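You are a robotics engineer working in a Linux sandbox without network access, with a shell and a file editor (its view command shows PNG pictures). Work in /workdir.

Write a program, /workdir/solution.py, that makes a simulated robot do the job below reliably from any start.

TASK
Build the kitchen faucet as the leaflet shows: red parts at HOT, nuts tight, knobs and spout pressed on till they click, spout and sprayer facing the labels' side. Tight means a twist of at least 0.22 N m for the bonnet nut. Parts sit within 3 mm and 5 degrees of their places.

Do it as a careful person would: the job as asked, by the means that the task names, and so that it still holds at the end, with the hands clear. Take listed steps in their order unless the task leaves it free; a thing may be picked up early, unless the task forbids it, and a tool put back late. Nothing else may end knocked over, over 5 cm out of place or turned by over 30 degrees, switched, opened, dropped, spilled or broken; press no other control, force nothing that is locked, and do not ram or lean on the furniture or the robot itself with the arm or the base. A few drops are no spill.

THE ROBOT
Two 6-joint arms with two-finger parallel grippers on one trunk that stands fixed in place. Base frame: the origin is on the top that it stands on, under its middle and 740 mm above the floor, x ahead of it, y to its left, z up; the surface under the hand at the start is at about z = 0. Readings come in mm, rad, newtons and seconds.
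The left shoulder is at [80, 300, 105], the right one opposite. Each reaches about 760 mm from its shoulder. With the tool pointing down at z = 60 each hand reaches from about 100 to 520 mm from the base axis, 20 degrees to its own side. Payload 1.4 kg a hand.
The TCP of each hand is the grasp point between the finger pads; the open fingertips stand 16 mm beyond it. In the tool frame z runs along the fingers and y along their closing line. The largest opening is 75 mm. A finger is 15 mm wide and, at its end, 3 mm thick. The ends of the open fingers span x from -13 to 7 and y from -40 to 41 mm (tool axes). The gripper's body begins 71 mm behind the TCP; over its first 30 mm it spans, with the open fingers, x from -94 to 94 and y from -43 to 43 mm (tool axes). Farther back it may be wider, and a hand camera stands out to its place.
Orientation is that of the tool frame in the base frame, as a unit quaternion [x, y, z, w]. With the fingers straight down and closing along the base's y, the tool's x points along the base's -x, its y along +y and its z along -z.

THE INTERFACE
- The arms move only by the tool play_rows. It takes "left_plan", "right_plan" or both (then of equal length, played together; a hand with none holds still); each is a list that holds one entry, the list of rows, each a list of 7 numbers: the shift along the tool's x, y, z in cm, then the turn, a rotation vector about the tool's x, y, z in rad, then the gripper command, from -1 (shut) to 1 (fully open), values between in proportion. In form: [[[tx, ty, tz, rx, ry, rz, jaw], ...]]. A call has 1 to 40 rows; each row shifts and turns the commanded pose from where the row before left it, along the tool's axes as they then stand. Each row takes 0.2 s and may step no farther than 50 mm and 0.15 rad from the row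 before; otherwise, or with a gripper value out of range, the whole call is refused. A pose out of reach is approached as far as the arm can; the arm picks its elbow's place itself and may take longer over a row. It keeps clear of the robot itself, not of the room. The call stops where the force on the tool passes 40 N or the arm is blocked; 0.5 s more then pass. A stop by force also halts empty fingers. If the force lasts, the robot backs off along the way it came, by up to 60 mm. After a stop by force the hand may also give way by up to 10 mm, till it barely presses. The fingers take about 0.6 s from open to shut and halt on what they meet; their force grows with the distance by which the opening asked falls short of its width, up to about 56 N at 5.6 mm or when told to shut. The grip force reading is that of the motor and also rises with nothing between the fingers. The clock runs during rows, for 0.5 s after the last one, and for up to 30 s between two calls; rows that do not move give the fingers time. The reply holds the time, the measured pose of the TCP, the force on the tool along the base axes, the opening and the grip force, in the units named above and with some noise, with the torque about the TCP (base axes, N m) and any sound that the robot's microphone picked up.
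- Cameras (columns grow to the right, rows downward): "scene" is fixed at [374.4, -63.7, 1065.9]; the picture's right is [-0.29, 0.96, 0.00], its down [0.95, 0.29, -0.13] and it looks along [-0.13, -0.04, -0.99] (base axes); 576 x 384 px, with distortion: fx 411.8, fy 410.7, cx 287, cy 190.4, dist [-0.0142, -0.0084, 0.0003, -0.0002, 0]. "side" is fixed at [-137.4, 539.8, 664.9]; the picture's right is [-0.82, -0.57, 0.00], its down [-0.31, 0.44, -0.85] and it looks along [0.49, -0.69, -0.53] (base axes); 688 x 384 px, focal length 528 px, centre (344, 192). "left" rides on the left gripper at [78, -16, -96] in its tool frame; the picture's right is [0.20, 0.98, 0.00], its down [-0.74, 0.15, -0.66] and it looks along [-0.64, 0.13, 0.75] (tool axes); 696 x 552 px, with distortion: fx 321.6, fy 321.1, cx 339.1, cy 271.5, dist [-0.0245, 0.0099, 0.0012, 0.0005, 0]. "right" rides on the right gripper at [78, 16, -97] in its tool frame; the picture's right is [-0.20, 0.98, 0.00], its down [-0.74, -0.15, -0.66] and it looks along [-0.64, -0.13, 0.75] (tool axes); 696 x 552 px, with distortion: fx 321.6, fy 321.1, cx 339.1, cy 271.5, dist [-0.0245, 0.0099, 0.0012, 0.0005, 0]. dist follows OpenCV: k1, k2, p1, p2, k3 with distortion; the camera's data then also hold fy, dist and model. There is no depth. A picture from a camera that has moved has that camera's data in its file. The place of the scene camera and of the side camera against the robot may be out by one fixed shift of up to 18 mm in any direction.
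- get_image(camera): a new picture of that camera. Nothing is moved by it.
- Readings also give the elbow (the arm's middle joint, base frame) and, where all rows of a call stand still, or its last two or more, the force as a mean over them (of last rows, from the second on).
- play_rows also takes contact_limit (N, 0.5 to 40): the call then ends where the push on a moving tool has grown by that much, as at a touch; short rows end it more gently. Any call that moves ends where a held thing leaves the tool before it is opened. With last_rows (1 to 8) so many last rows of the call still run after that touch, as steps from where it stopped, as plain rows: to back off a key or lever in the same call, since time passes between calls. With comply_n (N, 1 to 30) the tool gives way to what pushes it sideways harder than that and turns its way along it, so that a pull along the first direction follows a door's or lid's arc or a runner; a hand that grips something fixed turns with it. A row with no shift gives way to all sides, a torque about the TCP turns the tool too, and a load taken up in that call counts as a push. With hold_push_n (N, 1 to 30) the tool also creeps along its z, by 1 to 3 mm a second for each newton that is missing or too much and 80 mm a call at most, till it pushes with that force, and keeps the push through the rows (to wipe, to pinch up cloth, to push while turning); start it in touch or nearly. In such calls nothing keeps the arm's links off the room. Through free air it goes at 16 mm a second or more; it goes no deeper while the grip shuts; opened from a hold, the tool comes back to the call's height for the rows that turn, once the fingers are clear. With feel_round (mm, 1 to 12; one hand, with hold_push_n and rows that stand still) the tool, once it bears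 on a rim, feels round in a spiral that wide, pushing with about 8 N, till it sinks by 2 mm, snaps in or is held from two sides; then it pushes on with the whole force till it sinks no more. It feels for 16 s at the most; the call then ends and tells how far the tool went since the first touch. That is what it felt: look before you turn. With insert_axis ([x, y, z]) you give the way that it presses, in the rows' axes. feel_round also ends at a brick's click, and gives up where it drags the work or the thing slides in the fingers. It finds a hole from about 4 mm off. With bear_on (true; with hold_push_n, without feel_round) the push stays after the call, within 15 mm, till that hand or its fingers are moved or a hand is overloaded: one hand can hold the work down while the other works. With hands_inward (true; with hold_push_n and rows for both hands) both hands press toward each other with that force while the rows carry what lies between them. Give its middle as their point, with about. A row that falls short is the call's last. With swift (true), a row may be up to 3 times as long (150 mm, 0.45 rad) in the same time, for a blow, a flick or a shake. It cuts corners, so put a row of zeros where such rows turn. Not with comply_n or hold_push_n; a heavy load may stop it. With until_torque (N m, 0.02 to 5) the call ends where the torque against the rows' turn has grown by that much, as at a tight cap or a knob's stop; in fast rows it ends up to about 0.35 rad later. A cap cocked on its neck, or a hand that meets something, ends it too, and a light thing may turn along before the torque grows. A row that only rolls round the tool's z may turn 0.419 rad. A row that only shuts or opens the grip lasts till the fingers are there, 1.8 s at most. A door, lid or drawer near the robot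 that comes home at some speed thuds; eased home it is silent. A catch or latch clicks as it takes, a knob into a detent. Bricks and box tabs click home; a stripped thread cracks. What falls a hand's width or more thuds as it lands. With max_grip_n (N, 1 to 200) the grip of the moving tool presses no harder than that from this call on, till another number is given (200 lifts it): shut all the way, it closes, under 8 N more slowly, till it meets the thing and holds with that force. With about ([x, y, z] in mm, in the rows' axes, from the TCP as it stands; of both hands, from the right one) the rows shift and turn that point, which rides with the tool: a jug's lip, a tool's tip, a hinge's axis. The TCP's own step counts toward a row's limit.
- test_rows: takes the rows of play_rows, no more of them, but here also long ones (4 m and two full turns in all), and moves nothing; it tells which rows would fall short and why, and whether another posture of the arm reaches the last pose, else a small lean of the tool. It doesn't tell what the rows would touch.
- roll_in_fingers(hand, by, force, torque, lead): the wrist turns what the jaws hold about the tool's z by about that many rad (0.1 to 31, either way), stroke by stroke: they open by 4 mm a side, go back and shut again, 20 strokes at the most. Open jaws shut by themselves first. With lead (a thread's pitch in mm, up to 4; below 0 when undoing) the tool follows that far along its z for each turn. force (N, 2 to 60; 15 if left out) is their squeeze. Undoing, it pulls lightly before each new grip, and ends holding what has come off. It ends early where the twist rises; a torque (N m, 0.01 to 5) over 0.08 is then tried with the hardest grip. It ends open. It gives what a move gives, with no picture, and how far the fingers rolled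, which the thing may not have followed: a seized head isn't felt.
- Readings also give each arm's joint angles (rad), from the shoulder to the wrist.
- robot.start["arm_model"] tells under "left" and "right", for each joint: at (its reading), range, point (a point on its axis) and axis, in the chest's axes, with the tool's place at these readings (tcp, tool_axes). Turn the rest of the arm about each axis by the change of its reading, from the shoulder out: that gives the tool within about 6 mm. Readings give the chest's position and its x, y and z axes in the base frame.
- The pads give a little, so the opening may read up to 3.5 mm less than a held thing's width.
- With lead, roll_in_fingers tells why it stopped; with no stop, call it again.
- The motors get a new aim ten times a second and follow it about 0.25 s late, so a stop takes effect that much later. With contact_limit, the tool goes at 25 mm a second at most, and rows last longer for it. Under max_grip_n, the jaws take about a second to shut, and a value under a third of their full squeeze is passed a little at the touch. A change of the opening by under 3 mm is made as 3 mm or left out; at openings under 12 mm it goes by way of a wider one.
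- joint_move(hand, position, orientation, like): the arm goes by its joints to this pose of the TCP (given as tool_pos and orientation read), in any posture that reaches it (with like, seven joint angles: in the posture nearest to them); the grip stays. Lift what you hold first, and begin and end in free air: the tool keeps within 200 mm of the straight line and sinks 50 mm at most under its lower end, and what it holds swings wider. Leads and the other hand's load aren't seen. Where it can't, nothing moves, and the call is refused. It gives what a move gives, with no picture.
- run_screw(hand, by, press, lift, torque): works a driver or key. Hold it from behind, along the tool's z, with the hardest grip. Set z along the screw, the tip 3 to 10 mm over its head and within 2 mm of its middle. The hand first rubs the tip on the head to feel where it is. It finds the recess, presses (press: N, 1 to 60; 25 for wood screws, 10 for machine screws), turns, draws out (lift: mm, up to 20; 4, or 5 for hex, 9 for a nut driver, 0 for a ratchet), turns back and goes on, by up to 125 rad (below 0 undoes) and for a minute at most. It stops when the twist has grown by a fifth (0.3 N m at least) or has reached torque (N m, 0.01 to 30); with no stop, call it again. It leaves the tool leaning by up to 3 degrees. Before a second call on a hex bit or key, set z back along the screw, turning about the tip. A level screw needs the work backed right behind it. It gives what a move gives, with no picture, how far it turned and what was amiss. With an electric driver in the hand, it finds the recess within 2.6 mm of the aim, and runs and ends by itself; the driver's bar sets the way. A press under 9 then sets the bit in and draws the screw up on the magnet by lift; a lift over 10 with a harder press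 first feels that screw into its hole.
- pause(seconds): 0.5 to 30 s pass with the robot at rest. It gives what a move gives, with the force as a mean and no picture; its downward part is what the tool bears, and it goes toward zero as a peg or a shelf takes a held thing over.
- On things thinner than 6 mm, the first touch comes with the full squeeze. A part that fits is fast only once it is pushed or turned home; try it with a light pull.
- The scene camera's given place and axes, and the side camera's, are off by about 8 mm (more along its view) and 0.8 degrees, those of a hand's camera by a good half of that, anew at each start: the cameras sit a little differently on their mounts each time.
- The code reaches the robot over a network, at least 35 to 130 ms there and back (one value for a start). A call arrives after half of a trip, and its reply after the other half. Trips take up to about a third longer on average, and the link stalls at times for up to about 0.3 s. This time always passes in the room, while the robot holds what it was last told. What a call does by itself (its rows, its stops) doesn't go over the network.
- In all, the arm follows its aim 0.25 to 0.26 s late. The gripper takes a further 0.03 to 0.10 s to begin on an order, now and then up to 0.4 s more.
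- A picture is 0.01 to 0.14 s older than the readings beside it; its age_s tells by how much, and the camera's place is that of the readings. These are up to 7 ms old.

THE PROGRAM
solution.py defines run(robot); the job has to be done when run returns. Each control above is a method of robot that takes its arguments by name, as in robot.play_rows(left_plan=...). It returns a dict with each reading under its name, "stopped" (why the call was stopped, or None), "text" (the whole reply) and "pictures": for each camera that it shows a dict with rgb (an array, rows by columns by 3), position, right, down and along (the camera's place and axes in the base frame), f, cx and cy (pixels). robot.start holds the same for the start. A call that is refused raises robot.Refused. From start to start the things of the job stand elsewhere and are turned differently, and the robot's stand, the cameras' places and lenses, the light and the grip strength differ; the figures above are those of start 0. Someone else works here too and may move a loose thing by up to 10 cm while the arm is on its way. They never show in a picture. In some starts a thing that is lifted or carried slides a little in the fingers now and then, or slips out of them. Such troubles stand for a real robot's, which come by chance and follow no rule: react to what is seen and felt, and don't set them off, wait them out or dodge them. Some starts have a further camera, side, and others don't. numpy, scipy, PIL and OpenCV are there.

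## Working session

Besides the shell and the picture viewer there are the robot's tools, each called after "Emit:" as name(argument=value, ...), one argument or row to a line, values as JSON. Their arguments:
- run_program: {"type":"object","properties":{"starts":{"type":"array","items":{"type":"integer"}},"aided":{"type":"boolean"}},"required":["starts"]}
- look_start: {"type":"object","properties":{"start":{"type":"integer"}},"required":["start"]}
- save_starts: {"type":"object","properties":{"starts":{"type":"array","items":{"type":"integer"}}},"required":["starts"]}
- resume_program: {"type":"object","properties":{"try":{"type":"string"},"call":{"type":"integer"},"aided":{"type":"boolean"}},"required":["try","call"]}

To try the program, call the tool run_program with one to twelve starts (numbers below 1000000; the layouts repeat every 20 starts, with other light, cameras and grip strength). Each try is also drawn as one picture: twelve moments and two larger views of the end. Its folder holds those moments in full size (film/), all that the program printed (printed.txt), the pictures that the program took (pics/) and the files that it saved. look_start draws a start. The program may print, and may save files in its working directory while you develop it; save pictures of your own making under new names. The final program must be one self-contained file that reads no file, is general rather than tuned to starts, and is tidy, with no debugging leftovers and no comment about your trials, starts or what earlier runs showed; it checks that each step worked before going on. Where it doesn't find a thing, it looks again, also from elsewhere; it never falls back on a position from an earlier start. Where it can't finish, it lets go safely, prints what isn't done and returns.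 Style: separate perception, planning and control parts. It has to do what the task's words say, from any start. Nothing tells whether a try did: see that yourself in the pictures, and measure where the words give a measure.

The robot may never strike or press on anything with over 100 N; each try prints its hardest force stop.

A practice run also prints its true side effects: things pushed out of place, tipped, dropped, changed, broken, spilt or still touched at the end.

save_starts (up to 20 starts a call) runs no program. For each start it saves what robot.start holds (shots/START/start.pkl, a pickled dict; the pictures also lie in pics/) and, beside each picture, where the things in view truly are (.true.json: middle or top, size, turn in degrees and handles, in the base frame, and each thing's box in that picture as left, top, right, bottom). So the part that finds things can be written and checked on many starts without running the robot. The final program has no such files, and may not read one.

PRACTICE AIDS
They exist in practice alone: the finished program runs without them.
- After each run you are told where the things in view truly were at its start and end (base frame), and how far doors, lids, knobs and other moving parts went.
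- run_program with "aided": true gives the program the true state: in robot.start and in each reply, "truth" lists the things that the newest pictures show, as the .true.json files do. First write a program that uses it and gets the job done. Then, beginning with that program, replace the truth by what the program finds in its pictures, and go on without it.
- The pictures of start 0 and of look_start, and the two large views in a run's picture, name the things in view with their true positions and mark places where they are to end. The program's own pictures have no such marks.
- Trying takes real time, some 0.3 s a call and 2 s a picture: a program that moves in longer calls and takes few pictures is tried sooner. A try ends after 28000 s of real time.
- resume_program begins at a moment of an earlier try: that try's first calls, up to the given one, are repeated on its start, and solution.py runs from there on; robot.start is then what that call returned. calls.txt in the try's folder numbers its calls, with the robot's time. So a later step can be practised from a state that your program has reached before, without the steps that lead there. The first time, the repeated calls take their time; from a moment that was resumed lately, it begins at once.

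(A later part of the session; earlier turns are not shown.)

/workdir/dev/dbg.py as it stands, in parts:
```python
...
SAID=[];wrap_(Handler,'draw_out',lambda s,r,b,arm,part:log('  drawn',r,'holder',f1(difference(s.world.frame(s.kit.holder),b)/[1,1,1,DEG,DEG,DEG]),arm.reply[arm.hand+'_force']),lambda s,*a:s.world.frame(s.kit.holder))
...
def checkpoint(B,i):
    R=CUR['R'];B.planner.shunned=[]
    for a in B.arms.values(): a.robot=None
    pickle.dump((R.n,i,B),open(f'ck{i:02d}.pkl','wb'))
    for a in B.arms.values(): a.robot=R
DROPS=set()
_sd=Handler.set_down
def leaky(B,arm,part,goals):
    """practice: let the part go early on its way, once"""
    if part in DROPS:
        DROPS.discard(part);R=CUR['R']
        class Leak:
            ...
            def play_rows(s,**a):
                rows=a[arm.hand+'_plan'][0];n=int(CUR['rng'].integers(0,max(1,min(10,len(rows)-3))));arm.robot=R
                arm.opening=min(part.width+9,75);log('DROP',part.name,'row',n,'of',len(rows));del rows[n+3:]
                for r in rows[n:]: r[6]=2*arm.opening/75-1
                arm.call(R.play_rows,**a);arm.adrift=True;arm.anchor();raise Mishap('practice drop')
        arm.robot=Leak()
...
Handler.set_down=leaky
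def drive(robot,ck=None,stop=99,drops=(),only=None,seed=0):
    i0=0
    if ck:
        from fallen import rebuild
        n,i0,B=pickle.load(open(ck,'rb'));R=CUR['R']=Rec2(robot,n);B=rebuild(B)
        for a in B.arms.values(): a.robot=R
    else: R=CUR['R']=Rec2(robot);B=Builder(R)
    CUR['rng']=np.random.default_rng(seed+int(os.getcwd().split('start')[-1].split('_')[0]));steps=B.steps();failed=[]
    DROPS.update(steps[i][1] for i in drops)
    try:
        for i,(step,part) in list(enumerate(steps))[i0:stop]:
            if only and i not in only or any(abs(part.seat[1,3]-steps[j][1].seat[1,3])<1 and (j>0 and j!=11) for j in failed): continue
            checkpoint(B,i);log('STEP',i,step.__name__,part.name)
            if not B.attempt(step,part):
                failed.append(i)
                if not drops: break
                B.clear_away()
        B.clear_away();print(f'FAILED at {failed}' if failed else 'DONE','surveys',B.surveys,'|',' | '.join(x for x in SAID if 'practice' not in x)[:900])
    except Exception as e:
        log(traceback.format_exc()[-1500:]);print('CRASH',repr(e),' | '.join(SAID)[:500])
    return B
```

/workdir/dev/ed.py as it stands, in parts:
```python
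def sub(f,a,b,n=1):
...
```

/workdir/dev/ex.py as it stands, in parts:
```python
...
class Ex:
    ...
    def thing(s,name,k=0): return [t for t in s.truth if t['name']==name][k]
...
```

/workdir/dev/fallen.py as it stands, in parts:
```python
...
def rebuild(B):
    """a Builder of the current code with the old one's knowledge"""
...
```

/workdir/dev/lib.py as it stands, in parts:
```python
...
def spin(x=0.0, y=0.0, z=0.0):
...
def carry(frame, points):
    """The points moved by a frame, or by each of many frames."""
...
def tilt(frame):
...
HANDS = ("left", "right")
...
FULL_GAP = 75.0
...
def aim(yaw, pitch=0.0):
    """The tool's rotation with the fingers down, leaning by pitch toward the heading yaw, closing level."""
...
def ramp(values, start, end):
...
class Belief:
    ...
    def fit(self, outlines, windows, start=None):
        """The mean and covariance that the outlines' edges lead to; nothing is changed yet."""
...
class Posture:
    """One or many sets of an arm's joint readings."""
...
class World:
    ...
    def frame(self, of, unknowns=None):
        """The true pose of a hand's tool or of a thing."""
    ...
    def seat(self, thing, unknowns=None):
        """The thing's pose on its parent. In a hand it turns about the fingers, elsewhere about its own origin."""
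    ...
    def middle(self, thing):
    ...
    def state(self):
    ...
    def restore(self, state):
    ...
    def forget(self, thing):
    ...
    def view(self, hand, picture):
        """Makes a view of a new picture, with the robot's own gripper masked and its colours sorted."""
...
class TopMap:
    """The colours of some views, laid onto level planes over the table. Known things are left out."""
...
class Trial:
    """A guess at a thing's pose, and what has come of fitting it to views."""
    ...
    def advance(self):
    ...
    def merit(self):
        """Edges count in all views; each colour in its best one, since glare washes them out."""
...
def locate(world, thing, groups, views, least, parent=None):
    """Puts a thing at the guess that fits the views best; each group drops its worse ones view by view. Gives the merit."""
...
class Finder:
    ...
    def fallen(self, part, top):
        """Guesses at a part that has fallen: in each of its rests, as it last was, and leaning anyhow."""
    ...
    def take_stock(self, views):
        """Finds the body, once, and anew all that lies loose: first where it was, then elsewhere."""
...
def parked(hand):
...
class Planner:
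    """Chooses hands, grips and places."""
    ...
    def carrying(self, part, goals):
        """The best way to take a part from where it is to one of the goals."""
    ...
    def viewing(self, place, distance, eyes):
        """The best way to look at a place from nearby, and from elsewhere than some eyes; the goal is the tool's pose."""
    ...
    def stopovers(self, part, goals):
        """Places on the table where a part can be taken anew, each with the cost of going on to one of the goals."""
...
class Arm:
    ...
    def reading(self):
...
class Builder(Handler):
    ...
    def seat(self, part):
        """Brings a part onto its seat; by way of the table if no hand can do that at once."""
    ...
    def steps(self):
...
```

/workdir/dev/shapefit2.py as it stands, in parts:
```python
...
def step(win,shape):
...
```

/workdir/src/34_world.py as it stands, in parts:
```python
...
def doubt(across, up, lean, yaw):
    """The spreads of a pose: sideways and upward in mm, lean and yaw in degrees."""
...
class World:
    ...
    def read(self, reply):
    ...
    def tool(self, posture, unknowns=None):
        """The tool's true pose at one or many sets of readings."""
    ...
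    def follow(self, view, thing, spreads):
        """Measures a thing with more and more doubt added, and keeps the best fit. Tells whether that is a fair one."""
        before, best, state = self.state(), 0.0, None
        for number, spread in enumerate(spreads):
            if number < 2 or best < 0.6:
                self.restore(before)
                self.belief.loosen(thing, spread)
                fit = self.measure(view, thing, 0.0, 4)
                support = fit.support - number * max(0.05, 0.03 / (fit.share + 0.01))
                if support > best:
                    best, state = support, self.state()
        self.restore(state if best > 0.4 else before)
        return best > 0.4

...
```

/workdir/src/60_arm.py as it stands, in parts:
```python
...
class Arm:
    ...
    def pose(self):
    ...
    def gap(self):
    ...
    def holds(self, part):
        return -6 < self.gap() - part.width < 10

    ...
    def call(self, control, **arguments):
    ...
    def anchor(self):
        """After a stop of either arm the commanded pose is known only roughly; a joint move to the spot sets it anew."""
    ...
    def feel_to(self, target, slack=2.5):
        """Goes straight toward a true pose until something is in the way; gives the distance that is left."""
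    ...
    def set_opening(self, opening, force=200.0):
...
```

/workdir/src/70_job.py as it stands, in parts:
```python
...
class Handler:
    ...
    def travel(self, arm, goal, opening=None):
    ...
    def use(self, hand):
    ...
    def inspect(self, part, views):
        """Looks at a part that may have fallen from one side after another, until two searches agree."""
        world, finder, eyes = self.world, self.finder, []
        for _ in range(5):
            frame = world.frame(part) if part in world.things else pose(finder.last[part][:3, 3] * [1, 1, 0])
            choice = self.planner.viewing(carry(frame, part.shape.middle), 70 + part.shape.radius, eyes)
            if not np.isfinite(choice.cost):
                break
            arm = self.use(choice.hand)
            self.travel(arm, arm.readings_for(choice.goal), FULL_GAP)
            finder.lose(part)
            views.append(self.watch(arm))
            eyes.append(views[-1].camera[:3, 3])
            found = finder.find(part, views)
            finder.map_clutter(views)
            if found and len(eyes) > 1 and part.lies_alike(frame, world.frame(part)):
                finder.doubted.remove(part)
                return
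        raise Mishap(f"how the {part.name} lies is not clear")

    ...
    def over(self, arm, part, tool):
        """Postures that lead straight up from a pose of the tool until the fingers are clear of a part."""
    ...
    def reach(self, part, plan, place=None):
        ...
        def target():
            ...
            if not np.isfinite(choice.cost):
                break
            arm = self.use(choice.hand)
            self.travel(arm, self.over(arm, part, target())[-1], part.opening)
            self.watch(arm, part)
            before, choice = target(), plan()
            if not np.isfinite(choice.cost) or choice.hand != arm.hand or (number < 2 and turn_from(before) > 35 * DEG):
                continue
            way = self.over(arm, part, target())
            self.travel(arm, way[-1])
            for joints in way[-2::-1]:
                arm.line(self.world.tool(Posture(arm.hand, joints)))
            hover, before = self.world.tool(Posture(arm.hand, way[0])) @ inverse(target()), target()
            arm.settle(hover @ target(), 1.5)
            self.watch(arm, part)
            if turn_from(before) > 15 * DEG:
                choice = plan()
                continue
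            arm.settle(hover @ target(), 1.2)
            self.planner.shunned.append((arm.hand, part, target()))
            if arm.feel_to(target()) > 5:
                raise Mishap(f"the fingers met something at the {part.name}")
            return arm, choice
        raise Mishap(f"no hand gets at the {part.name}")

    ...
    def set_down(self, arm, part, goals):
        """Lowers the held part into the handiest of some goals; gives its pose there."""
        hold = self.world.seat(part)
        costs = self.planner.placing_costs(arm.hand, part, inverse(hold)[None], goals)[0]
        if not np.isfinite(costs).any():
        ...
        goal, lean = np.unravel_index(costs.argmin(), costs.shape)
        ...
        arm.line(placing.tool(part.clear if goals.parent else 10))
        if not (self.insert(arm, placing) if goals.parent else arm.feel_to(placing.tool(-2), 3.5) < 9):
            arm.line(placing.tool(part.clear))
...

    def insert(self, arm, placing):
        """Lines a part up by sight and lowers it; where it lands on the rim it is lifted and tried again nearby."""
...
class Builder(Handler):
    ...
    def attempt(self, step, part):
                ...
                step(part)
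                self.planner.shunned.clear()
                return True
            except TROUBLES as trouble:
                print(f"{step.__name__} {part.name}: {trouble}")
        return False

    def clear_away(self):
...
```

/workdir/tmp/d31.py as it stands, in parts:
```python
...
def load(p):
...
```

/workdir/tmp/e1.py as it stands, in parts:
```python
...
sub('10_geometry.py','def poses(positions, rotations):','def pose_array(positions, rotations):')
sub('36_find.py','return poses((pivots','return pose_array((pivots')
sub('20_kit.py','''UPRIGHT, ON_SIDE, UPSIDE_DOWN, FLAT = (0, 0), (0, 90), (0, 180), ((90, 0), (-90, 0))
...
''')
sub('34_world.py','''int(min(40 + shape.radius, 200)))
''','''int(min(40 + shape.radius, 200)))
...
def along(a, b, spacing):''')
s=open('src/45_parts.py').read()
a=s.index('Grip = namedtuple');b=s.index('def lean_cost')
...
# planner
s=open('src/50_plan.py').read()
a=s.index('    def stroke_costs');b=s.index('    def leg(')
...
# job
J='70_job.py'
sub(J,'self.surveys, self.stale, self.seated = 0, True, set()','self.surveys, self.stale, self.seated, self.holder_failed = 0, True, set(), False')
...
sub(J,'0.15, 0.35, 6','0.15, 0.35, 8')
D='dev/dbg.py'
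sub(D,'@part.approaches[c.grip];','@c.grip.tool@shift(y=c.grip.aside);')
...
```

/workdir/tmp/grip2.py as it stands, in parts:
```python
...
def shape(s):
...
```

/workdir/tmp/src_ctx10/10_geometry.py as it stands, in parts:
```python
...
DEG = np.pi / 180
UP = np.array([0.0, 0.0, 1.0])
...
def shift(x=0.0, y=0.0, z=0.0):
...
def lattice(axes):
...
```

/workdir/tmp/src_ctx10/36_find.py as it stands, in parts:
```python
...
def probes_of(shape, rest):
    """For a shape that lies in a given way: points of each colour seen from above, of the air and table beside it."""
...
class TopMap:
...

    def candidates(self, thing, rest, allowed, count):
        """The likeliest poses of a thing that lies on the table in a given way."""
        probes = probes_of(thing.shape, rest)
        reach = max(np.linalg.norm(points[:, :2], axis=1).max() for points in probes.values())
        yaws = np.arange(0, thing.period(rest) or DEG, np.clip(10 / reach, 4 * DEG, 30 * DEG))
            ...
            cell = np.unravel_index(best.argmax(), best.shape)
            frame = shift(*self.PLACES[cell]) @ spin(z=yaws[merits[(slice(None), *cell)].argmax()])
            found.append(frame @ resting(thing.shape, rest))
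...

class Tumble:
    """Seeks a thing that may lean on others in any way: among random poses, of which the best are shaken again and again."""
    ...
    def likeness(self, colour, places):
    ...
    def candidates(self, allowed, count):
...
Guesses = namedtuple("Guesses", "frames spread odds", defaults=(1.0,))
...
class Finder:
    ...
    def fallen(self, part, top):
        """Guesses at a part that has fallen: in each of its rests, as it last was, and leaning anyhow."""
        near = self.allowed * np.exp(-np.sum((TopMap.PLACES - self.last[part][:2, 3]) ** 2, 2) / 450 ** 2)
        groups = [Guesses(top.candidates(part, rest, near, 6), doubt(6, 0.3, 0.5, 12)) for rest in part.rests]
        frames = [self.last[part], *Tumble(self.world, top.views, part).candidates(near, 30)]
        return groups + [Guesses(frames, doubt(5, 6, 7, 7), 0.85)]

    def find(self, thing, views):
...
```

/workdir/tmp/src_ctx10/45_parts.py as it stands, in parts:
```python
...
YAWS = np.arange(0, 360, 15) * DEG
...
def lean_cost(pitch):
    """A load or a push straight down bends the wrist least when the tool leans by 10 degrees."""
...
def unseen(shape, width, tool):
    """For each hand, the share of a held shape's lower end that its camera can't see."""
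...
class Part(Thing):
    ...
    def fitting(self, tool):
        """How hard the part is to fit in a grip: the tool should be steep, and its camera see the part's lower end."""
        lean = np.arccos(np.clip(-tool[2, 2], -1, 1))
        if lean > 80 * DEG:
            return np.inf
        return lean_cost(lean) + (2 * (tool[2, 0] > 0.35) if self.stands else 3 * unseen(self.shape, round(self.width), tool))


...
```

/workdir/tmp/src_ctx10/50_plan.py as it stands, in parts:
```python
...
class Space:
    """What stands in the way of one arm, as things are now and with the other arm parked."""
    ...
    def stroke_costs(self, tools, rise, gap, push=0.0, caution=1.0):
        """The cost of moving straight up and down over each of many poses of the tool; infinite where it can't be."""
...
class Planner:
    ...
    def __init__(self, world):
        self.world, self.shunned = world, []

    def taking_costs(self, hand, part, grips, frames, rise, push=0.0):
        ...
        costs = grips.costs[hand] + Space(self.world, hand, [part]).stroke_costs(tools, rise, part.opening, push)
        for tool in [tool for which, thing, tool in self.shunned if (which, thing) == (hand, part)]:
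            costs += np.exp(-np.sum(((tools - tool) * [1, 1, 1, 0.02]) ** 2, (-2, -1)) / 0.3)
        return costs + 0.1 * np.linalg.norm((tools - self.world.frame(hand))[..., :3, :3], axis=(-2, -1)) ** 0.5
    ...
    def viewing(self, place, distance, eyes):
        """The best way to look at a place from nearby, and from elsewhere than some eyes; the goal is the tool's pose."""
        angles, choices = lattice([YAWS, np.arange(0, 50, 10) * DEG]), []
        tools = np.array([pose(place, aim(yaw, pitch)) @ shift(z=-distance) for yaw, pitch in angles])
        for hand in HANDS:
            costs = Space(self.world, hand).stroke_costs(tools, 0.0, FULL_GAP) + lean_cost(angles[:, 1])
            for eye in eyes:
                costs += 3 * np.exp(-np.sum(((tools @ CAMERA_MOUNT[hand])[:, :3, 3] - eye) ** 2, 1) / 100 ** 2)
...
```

```bash
cd /workdir && python3 - <<'EOF'
import sys;sys.path.insert(0,'dev')
from ed import sub
sub('60_arm.py','return -6 < self.gap() - part.width < 10','return self.opening == 0 and -6 < self.gap() - part.width < 10')
sub('34_world.py','''                support = fit.support - number * max(0.05, 0.03 / (fit.share + 0.01))
''','''                support = fit.support - number * max(0.05, 0.03 / (fit.share + 0.01))
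                support += 0.1 * ramp(min(fit.likeness.values(), default=0.0), 0.4, 0.7)
''')
sub('34_world.py','''"""Measures a thing with more and more doubt added, and keeps the best fit. Tells whether that is a fair one."""''',
'''"""Measures a thing with more and more doubt added, and keeps the best fit. Tells whether that is a fair one;
        where the colours agree, fainter edges will do."""''')
sub('50_plan.py','''        angles, choices = lattice([YAWS, np.arange(0, 50, 10) * DEG]), []
        tools = np.array([pose(place, aim(yaw, pitch)) @ shift(z=-distance) for yaw, pitch in angles])
        for hand in HANDS:
            costs = Space(self.world, hand).stroke_costs(tools, 0.0, FULL_GAP) + lean_cost(angles[:, 1])
''','''        ways, choices = lattice([YAWS, np.arange(0, 70, 10) * DEG, [0.0, 50.0, 110.0]]), []
        tools = np.array([pose(place, aim(yaw, pitch)) @ shift(z=-distance - more) for yaw, pitch, more in ways])
        for hand in HANDS:
            costs = Space(self.world, hand).stroke_costs(tools, 0.0, FULL_GAP) + lean_cost(ways[:, 1]) + ways[:, 2] / 40
''')
sub('36_find.py','''    def candidates(self, thing, rest, allowed, count):
        """The likeliest poses of a thing that lies on the table in a given way."""
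        probes = probes_of(thing.shape, rest)
''','''    def candidates(self, thing, rest, allowed, count, floor=0.0):
        """The likeliest poses of a thing that lies in a given way on the table, or on something level so far above it."""
        probes = {colour: points + (colour != "table") * floor * UP for colour, points in probes_of(thing.shape, rest).items()}
''')
sub('36_find.py','frame = shift(*self.PLACES[cell]) @','frame = shift(*self.PLACES[cell], floor) @')
sub('36_find.py','''        """Guesses at a part that has fallen: in each of its rests, as it last was, and leaning anyhow."""''',
'''        """Guesses at a part that has fallen: in its rests on the table or higher up, as it last was, and leaning anyhow."""''')
sub('36_find.py','''        frames = [self.last[part], *Tumble(self.world, top.views, part).candidates(near, 30)]
        return groups + [Guesses(frames, doubt(5, 6, 7, 7), 0.85)]
''','''        higher = [frame for rest in part.rests for floor in (24, 48, 72) for frame in top.candidates(part, rest, near, 3, floor)]
        leaning = [self.last[part], *Tumble(self.world, top.views, part).candidates(near, 30)]
        return groups + [Guesses(higher, doubt(6, 8, 1, 12), 0.85), Guesses(leaning, doubt(5, 6, 7, 7), 0.85)]
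''')
sub('45_parts.py','''        return lean_cost(lean) + (2 * (tool[2, 0] > 0.35) if self.stands else 3 * unseen(self.shape, round(self.width), tool))
''','''        if not self.stands:
            return lean_cost(lean) + 3 * unseen(self.shape, round(self.width), tool)
        edge_on = lean > 50 * DEG and self.shape.box[1][2] < self.width / 2
        return lean_cost(lean) + 2 * (tool[2, 0] > 0.35) + 6 * edge_on
''')
sub('45_parts.py','''the tool should be steep, and its camera see the part's lower end."""''','''the tool should be steep, and its camera see the part's lower end.
        A flat part that is seen edge on may swing in the fingers unnoticed."""''')
sub('70_job.py','arm.feel_to(placing.tool(-2), 3.5) < 9):','arm.feel_to(placing.tool(-2), 3.5) < 15):')
# shunning
sub('50_plan.py','''        self.world, self.shunned = world, []
''','''        self.world, self.tried, self.shunned = world, None, []

    def shun(self):
        """Notes that the grip tried last has led to a mishap."""
        self.shunned, self.tried = self.shunned + [self.tried] * (self.tried is not None), None
''')
sub('50_plan.py','''        for tool in [tool for which, thing, tool in self.shunned if (which, thing) == (hand, part)]:
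            costs += np.exp(''','''        for number, tool in enumerate(tool for which, thing, tool in self.shunned if (which, thing) == (hand, part)):
            costs += (1 + number) * np.exp(''')
sub('70_job.py','''            arm = self.use(choice.hand)
            self.travel(arm, self.over(arm, part, target())[-1], part.opening)
''','''            arm, self.planner.tried = self.use(choice.hand), (choice.hand, part, target())
            self.travel(arm, self.over(arm, part, target())[-1], part.opening)
''')
sub('70_job.py','''            way = self.over(arm, part, target())
            self.travel(arm, way[-1])
''','''            way, self.planner.tried = self.over(arm, part, target()), (choice.hand, part, target())
            self.travel(arm, way[-1])
''')
sub('70_job.py','''            self.planner.shunned.append((arm.hand, part, target()))
''','')
sub('70_job.py','''                self.planner.shunned.clear()
''','''                self.planner.shunned, self.planner.tried = [], None
''')
sub('70_job.py','''                print(f"{step.__name__} {part.name}: {trouble}")
''','''                print(f"{step.__name__} {part.name}: {trouble}")
                self.planner.shun()
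''')
s=open('dev/dbg.py').read()
s=s.replace("arm.call(R.play_rows,**a);arm.adrift=True;arm.anchor();raise","arm.call(R.play_rows,**a);arm.adrift=True;arm.anchor();arm.set_opening(0);raise")
open('dev/dbg.py','w').write(s)
EOF
python3 build.py; grep -n "def shift" -A3 src/10_geometry.py; head -c 600 runs/041_start524/pics/814_left.json; cat dev/hx.py | head -40
```

```text
26:def shift(x=0.0, y=0.0, z=0.0):
27-    return pose((x, y, z))
28-
29-
{"position": [325.6, 249.9, 71.0], "right": [0.4041, 0.9118, -0.0724], "down": [0.1289, 0.0216, 0.9914], "along": [0.9056, -0.41, -0.1088], "f": 321.6, "cx": 339.1, "cy": 271.5, "fy": 321.1, "dist": [-0.0245, 0.0099, 0.0012, 0.0005, 0], "model": "radial", "age_s": 0.05}"""dev harness: call counter, checkpoints, overlays"""
import pickle,os,time,glob
from lib import *
import lib
np.set_printoptions(precision=2,suppress=True,linewidth=200)
def P(p,yaw=0,pitch=0): return pose(p,aim(yaw*DEG,pitch*DEG))
def Z(x,y,yaw,z=0): return pose((x,y,z),turn((0,0,yaw*DEG)))
def extra(r): return [l for l in r['text'].split('\n') if l.strip() and not l.startswith(('clock','left_','right_','chest','stops so far')) and 'joints allow' not in l]
class Rec:
    def __init__(s,robot,n=0): s.r=robot;s.start=robot.start;s.n=n;s.Refused=robot.Refused;s.last=robot.start;s.truth=robot.start.get('truth');s.log=[]
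    def __getattr__(s,name):
        if name.startswith('__') or name=='r': raise AttributeError(name)
        def f(**k):
            r=getattr(s.r,name)(**k);s.n+=1
            if r.get('truth'): s.truth=r['truth']
            if name!='get_image':
                s.last=r;e=extra(r)
                if e: print(f'  [{s.n}] >>',' | '.join(e)[:420])
            s.log.append((s.n,name,k,r));return r
        return f
def overlay(W,v,things,path,zoom=None):
    im=cv2.convertScaleAbs(v.rgb[...,::-1],alpha=1.3);s=2;im=cv2.resize(im,None,fx=s,fy=s,interpolation=cv2.INTER_CUBIC)
    for t in things:
        o=W.outline(v,t,W.belief.mean)
        if o:
            for u in o.place(W.belief.mean)[0]: cv2.circle(im,tuple(np.round((u+.5)*s-.5).astype(int)),1,(0,255,0),-1)
    cv2.imwrite(path,im[::-1,::-1],[cv2.IMWRITE_JPEG_QUALITY,88])
def save(name,R,*objs):
    arms=[a for o in objs if isinstance(o,dict) for a in o.values() if isinstance(a,Arm)]
    for a in arms: a.robot=None
    pickle.dump((R.n,os.getcwd(),objs),open(f'/workdir/tmp/ck_{name}.pkl','wb'));print('checkpoint',name,'call',R.n,os.getcwd())
    for a in arms: a.robot=R
def load(name,robot):
    n,_,objs=pickle.load(open(f'/workdir/tmp/ck_{name}.pkl','rb'));R=Rec(robot,n)
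    for o in objs:
        if isinstance(o,dict):
            for a in o.values():
                if isinstance(a,Arm): a.robot=R
    return (R,*objs)
```

```bash
cd /workdir && cat > dev/replay.py <<'EOF'
"""offline: a checkpoint's Builder with the survey pictures taken between two calls"""
import sys;sys.path[:0]=['/workdir/dev','/workdir/tmp']
from fallen import *
import json,pp
def builder(run,ck): return rebuild(pickle.load(open(f'/workdir/runs/{run}/ck{ck:02d}.pkl','rb'))[2])
def views_of(B,run,a,b):
    W=B.world;V=[]
    for f in dict.fromkeys(pp.pic(run,n) for n in range(a,b+1)):
        if f==pp.pic(run,a-1): continue
        p=json.load(open(f[:-3]+'json'));p['rgb']=cv2.imread(f)[...,::-1];h='left' if 'left' in f else 'right'
        for g in HANDS: W.postures[g]=Posture(g,parked(g));W.gaps[g]=75.
        V.append(W.view(h,p))
    for g in HANDS: W.postures[g]=Posture(g,parked(g))
    return V
def show(B,t):
    W=B.world
    return f'{t.name} {np.round(W.middle(t))} tilt {tilt(W.frame(t))/DEG:.0f}' if t in W.things else t.name+' none'
EOF
cat > tmp/r1.py <<'EOF'
import sys;sys.path.insert(0,'/workdir/dev')
from replay import *
run,ck,name,a,b=sys.argv[1],int(sys.argv[2]),sys.argv[3],int(sys.argv[4]),int(sys.argv[5])
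B=builder(run,ck);part=[p for p in B.kit.parts if p.name==name][0];V=views_of(B,run,a,b);print(len(V),'views')
B.finder.doubted.add(part);f=B.finder.find
def find(t,v):
    t0=time.time();r=f(t,v);print('find',round(r,2),show(B,t),'%.0fs'%(time.time()-t0));return r
B.finder.find=find;B.finder.take_stock(V)
if part in B.world.things:
    eyes=[]
    for k in range(3):
        t0=time.time();c=B.planner.viewing(B.world.middle(part),70+part.shape.radius,eyes)
        if c.hand is None or not np.isfinite(c.cost): print('no view');break
        eyes.append((c.goal@CAMERA_MOUNT[c.hand])[:3,3]);print('view',c.hand,'%.1f'%c.cost,eyes[-1].round(),'%.1fs'%(time.time()-t0))
    goals=Goals(B.kit.body,part.seat@part.turns);c=B.planner.carrying(part,goals);print('direct',c.hand,c.cost)
    c=B.planner.carrying(part,B.planner.stopovers(part,goals));print('table',c.hand,c.cost)
EOF
export OMP_NUM_THREADS=1; (python3 tmp/r1.py 041_start524 9 "blue knob" 762 793; python3 tmp/r1.py 041_start524 9 "blue knob" 809 840) > tmp/o1.txt 2>&1 & python3 tmp/r1.py 041_start520 12 spout 1038 1070;  python3 tmp/r1.py 041_start523 2 "blue cartridge" 496 527; wait; cat tmp/o1.txt
```

```text
14 views
find 0.46 spout [ 168. -386.   26.] tilt 92 16s
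view left 1.0 [ 220. -123.  149.] 0.1s
view left 2.8 [ 295. -131.  101.] 0.1s
view left 2.9 [ 66. -73. 126.] 0.1s
direct right 2.916376382250838
table right 6.578143539281512
14 views
find 0.62 deck plate [164. -87.  12.] tilt 0 6s
find 0.56 blue cartridge [161. 117.   9.] tilt 93 10s
view left 0.0 [ 70. 184. 189.] 0.3s
view right 0.1 [216. -13. 167.] 0.2s
view left 0.2 [274. 202. 167.] 0.2s
direct left inf
table left 5.402785607639878
14 views
find 0.43 blue knob [527. 481.  21.] tilt 127 12s
view left 0.3 [422. 352. 152.] 0.1s
view left 0.7 [375. 549. 152.] 0.2s
view left 1.2 [544. 281.  87.] 0.1s
direct left 14.018582501586492
table left 6.984329789069104
14 views
find 0.45 blue knob [454. 325.  38.] tilt 180 12s
view left 0.0 [344. 308. 217.] 0.2s
view left 0.4 [508. 266. 234.] 0.1s
view left 0.5 [402. 456. 195.] 0.1s
direct left inf
table left 4.894696491703269
```

```bash
cd /workdir && cat > tmp/r2.py <<'EOF'
import sys;sys.path.insert(0,'/workdir/dev')
from replay import *
run,ck,name,a,b=sys.argv[1],int(sys.argv[2]),sys.argv[3],int(sys.argv[4]),int(sys.argv[5]);P0=np.array(eval(sys.argv[6]))
B=builder(run,ck);part=[p for p in B.kit.parts if p.name==name][0];V=views_of(B,run,a,b)
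B.finder.doubted.add(part);B.finder.take_stock(V);W=B.world;B.finder.last[part]=B.finder.last[part];W.forget(part)
top=TopMap(W,V);st=W.state()
for g in B.finder.fallen(part,top):
    d=[np.linalg.norm(carry(f,part.shape.middle)-P0) for f in g.frames]
    r=locate(W,part,[g],V,0.2);print(len(d),'nearest %.0f'%min(d),np.argmin(d),'%.2f'%r,show(B,part));W.restore(st);W.forget(part)
F=pose(P0)@spin(x=np.pi)@pose(-part.shape.middle)
t=Trial(W,part,F,doubt(6,8,1,12),None,V)
for k in range(4): t.advance();print(t.fits[-1],t.merit())
EOF
export OMP_NUM_THREADS=1; python3 tmp/r2.py 041_start524 9 "blue knob" 762 793 "[454,325,38]"
```

```text
6 nearest 21 0 0.31 blue knob [457. 324.  24.] tilt 90
6 nearest 28 1 0.34 blue knob [461. 323.  18.] tilt 180
18 nearest 10 0 0.45 blue knob [454. 326.  37.] tilt 180
31 nearest 6 30 0.42 blue knob [527. 481.  24.] tilt 57
Fit(support=np.float64(0.5619008373194024), likeness={'white': np.float64(0.968814192343604)}, share=np.float64(1.0)) 0.49624235631721964
Fit(support=np.float64(0.48688327479807697), likeness={'white': np.float64(0.934640522875817)}, share=np.float64(1.0)) 0.48963135678705205
Fit(support=np.float64(0.5895515796449314), likeness={'white': np.float64(0.9156862745098039)}, share=np.float64(1.0)) 0.5188943967585227
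Fit(support=np.float64(0.5131977673263417), likeness={'white': np.float64(0.9697712418300654)}, share=np.float64(1.0)) 0.5164890983102034
```

```bash
cd /workdir && python3 - <<'EOF'
s=open('dev/dbg.py').read()
s=s.replace("def drive(robot,ck=None,stop=99,drops=(),only=None,seed=0):","def drive(robot,ck=None,stop=99,drops=(),only=None,seed=0,later=None):")
s=s.replace("""        for a in B.arms.values(): a.robot=R
    else:""","""        for a in B.arms.values(): a.robot=R
        if later:
            R.n=later;B.world.read(robot.start);B.stale=True;B.finder.doubted.add(B.steps()[i0][1])
            for a in B.arms.values():
                a.command,a.adrift,a.reply,a.opening,a.trim=a.reading(),True,robot.start,max(a.gap(),10),np.zeros(6)
    else:""")
open('dev/dbg.py','w').write(s)
EOF
cat > solution.py <<'EOF'
import sys; sys.path.insert(0,'/workdir/dev')
from dbg import *
def run(robot):
    s=int(os.getcwd().split('start')[-1].split('_')[0])
    ck,n,stop={520:(12,999,16),521:(9,886,11),523:(2,492,3),524:(9,758,11)}[s]
    drive(robot,ck=f'/workdir/runs/041_start{s}/ck{ck:02d}.pkl',stop=stop,later=n)
EOF
```

```text
(no output)
```

Emit:
resume_program(
  try="041_start523",
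  call=492,
)

```text
start 523: the program ran to its end; ended at 1681 s after 279 calls; force stops 0; side effects: none; picture: runs/042_start523/film.png
truly, at the start (base frame, mm): deck plate middle [183.0, -95.0, 13.0], turned -136.0 degrees; red cartridge middle [355.0, 224.0, 27.0], turned 99.0 degrees; blue cartridge middle [210.0, 213.0, 27.0], turned -21.0 degrees; spout ring middle [195.0, -291.0, 8.0], turned 132.0 degrees; side sprayer middle [289.0, -357.0, 60.0], turned 148.0 degrees; bonnet nut middle [274.0, 262.0, 6.0], turned 23.0 degrees; red knob middle [316.0, 120.0, 19.0], turned 88.0 degrees; bonnet nut middle [191.0, 156.0, 6.0], turned -161.0 degrees; blue knob middle [440.0, 251.0, 19.0], turned 20.0 degrees; spout middle [387.0, -250.0, 100.0], turned -178.0 degrees; parts holder middle [334.0, -313.0, 15.0], turned -88.0 degrees; panel cover middle [295.0, 395.0, 30.0], turned -180.0 degrees; cover rest middle [295.0, 395.0, 9.0], turned -90.0 degrees; faucet leaflet middle [564.0, -47.0, 133.0], turned -90.0 degrees; panel leaflet middle [564.0, 670.0, 133.0], turned -90.0 degrees
truly, at the end (base frame, mm): deck plate middle [162.0, -90.0, 13.0], turned -150.0 degrees; red cartridge middle [325.0, 57.0, 80.0], turned 88.0 degrees; blue cartridge middle [325.0, -147.0, 80.0], turned 90.0 degrees; spout ring middle [195.0, -291.0, 8.0], turned 132.0 degrees; side sprayer middle [289.0, -357.0, 60.0], turned 148.0 degrees; bonnet nut middle [274.0, 262.0, 6.0], turned 23.0 degrees; red knob middle [316.0, 120.0, 19.0], turned 88.0 degrees; bonnet nut middle [191.0, 156.0, 6.0], turned -161.0 degrees; blue knob middle [440.0, 251.0, 19.0], turned 20.0 degrees; spout middle [387.0, -250.0, 100.0], turned -178.0 degrees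; panel cover middle [295.0, 395.0, 30.0], turned -180.0 degrees; cover rest middle [295.0, 395.0, 9.0], turned -90.0 degrees
DONE surveys 10 | seat blue cartridge: the fingers met something at the blue cartridge | seat blue cartridge: the fingers met something at the blue cartridge | seat blue cartridge: a move was refused: it found no way there; nothing moved
```

Emit:
resume_program(
  try="041_start524",
  call=758,
)

```text
start 524: the program ran to its end; ended at 1975 s after 144 calls; force stops 0; side effects: none; picture: runs/043_start524/film.png
truly, at the start (base frame, mm): deck plate middle [186.0, -126.0, 13.0], turned 61.0 degrees; red cartridge middle [281.0, 165.0, 27.0], turned -110.0 degrees; blue cartridge middle [319.0, -43.0, 27.0], turned -164.0 degrees; spout ring middle [209.0, -350.0, 8.0], turned 57.0 degrees; side sprayer middle [426.0, -404.0, 60.0], turned -112.0 degrees; bonnet nut middle [251.0, 93.0, 6.0], turned -44.0 degrees; red knob middle [403.0, 141.0, 19.0], turned -180.0 degrees; bonnet nut middle [349.0, 272.0, 6.0], turned 161.0 degrees; blue knob middle [446.0, 242.0, 19.0], turned 42.0 degrees; spout middle [451.0, -272.0, 101.0], turned 173.0 degrees; parts holder middle [388.0, -325.0, 15.0], turned -97.0 degrees; panel cover middle [345.0, 395.0, 30.0], turned -180.0 degrees; cover rest middle [345.0, 395.0, 9.0], turned -90.0 degrees; faucet leaflet middle [607.0, -90.0, 133.0], turned -90.0 degrees; panel leaflet middle [614.0, 670.0, 133.0], turned -90.0 degrees
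truly, at the end (base frame, mm): deck plate middle [376.0, -44.0, 58.0], turned 90.0 degrees; red cartridge middle [375.0, 57.0, 80.0], turned -93.0 degrees; blue cartridge middle [375.0, -146.0, 80.0], turned 88.0 degrees; spout ring middle [209.0, -350.0, 8.0], turned 57.0 degrees; side sprayer middle [426.0, -404.0, 60.0], turned -112.0 degrees; bonnet nut middle [375.0, -147.0, 77.0], turned -84.0 degrees; red knob middle [375.0, 57.0, 107.0], turned 56.0 degrees; bonnet nut middle [375.0, 57.0, 77.0], turned 144.0 degrees; blue knob middle [375.0, -146.0, 107.0], turned 96.0 degrees; spout middle [451.0, -272.0, 101.0], turned 173.0 degrees; panel cover middle [345.0, 395.0, 30.0], turned -180.0 degrees; cover rest middle [345.0, 395.0, 9.0], turned -90.0 degrees
DONE surveys 9 |
```

```bash
cd /workdir; ls runs | tail -3
```

```text
041_start525
042_start523
043_start524
```

```bash
cd /workdir
./lg 042_start523 492 780 | cut -c1-150 | grep -v "find deck" | head -50
```

```text
492 STEP 2 seat blue cartridge
524 find blue cartridge 0.54 [160.8 117.7 9.8] tilt 90 10s
527 find blue cartridge 0.54 [160.9 118.7 9.7] tilt 90 12s
532 find blue cartridge 0.54 [161.3 118.1 9.3] tilt 91 12s
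532 plan blue cartridge -> body left inf 1s
532 plan blue cartridge -> table left 5.2 3s
532 plan blue cartridge -> table left 5.2 3s
534 tight l [40, 3] own arm@11
538 plan blue cartridge -> table left 5.3 2s
538 tight l [2] own arm@11
546 >> left hand out of reach, approached as far as the arm can: row 1 (row 1: the arm would meet the robot's body; short by 4.0 mm and 0.0 rad)
547 >> left hand out of reach, approached as far as the arm can: row 1 (row 1: the arm would meet the robot's body; short by 6.0 mm and 0.0 rad)
547 felt [-0.1 -0.7 16.9] [0.0 -0.0 -0.3] F [0.3, -0.6, 0.0]
547 !! seat blue cartridge: the fingers met something at the blue cartridge
584 plan blue cartridge -> body left inf 1s
584 plan blue cartridge -> table left 6.3 3s
584 plan blue cartridge -> table left 6.3 3s
584 tight l [34, 1] own arm@11
588 plan blue cartridge -> table left 6.3 2s
588 tight l [1] own arm@11
592 >> left hand out of reach, approached as far as the arm can: row 1 (row 1: the arm would meet the robot's body; short by 5.0 mm and 0.0 rad)
593 >> left hand out of reach, approached as far as the arm can: row 1 (row 1: the arm would meet the robot's body; short by 8.0 mm and 0.0 rad)
593 felt [-0.1 -0.3 18.1] [0.1 0.1 -0.1] F [-0.9, -0.8, 1.3]
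593 !! seat blue cartridge: the fingers met something at the blue cartridge
629 plan blue cartridge -> body left inf 1s
629 plan blue cartridge -> table left 8.2 3s
629 plan blue cartridge -> table left 8.2 3s
629 tight l [34, 2] own arm@11
633 plan blue cartridge -> table left 13.3 2s
633 tight l [3] stand@11
635 >> left hand out of reach, approached as far as the arm can: row 1 (row 1: the arm would meet the robot's body; short by 11.0 mm and 0.0 rad)
637 >> left hand out of reach, approached as far as the arm can: row 1 (row 1: the arm would meet the robot's body; short by 17.0 mm and 0.017 rad)
639 >> left hand out of reach, approached as far as the arm can: row 1 (row 1: the arm would meet the robot's body; short by 18.0 mm and 0.017 rad)
639 !! seat blue cartridge: a move was refused: it found no way there; nothing moved
644 >> left hand out of reach, approached as far as the arm can: row 20 (row 20: joint 4 at its end (1 is at the shoulder); short by 5.0 mm and 0.035 
676 plan blue cartridge -> body left inf 1s
676 plan blue cartridge -> table left 13.7 2s
676 plan blue cartridge -> table left 13.7 3s
680 plan blue cartridge -> table left 13.9 2s
680 tight l [1] own arm@11
685 >> row 3 (left): touch
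687 felt [-1.6 0.0 2.3] [0.0 0.5 0.1] F [0.1, 1.6, 4.9]
687 reached blue cartridge left cost 13.9 pitch 31 head -69 lean -66 [8.2 -8.2 51.9] goal None miss [-1.6 0.0 2.3]
688 gap 10.4 53.1
688 way_out [5.0 -8.7 0.0]
698 felt [-2.5 -0.9 7.1] [-0.5 2.1 0.7] F [0.3, -0.8, 5.1]
698 down blue cartridge [120.0 140.0 0.0] tilt 0 is 7 pitch 59
734 find blue cartridge 0.59 [119.7 144.8 26.6] tilt 0 10s
737 find blue cartridge 0.64 [120.1 144.6 26.7] tilt 0 10s
742 find blue cartridge 0.6 [120.3 144.8 26.7] tilt 0 11s
```

```bash
cd /workdir && cat > solution.py <<'EOF'
import sys; sys.path.insert(0,'/workdir/dev')
from dbg import *
def run(robot):
    s=int(os.getcwd().split('start')[-1].split('_')[0])
    drive(robot,drops=(1,2,3,5,7,9,11,12,16)+((0,) if s%2 else ()))
EOF
cp solution.py tmp/dropsol.py; sed -i 's/\[:900\])/[:420])/' dev/dbg.py; python3 - <<'EOF'
s=open('/workdir/dev/dbg.py').read()
s=s.replace("' | '.join(x for x in SAID if 'practice' not in x)","' | '.join(x for x in SAID if 'practice' not in x and 'not where it was' not in x)")
open('/workdir/dev/dbg.py','w').write(s)
EOF
grep -n "FAILED" dev/dbg.py | cut -c1-250
```

```text
135:        B.clear_away();print(f'FAILED at {failed}' if failed else 'DONE','surveys',B.surveys,'|',' | '.join(x for x in SAID if 'practice' not in x and 'not where it was' not in x)[:420])
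```

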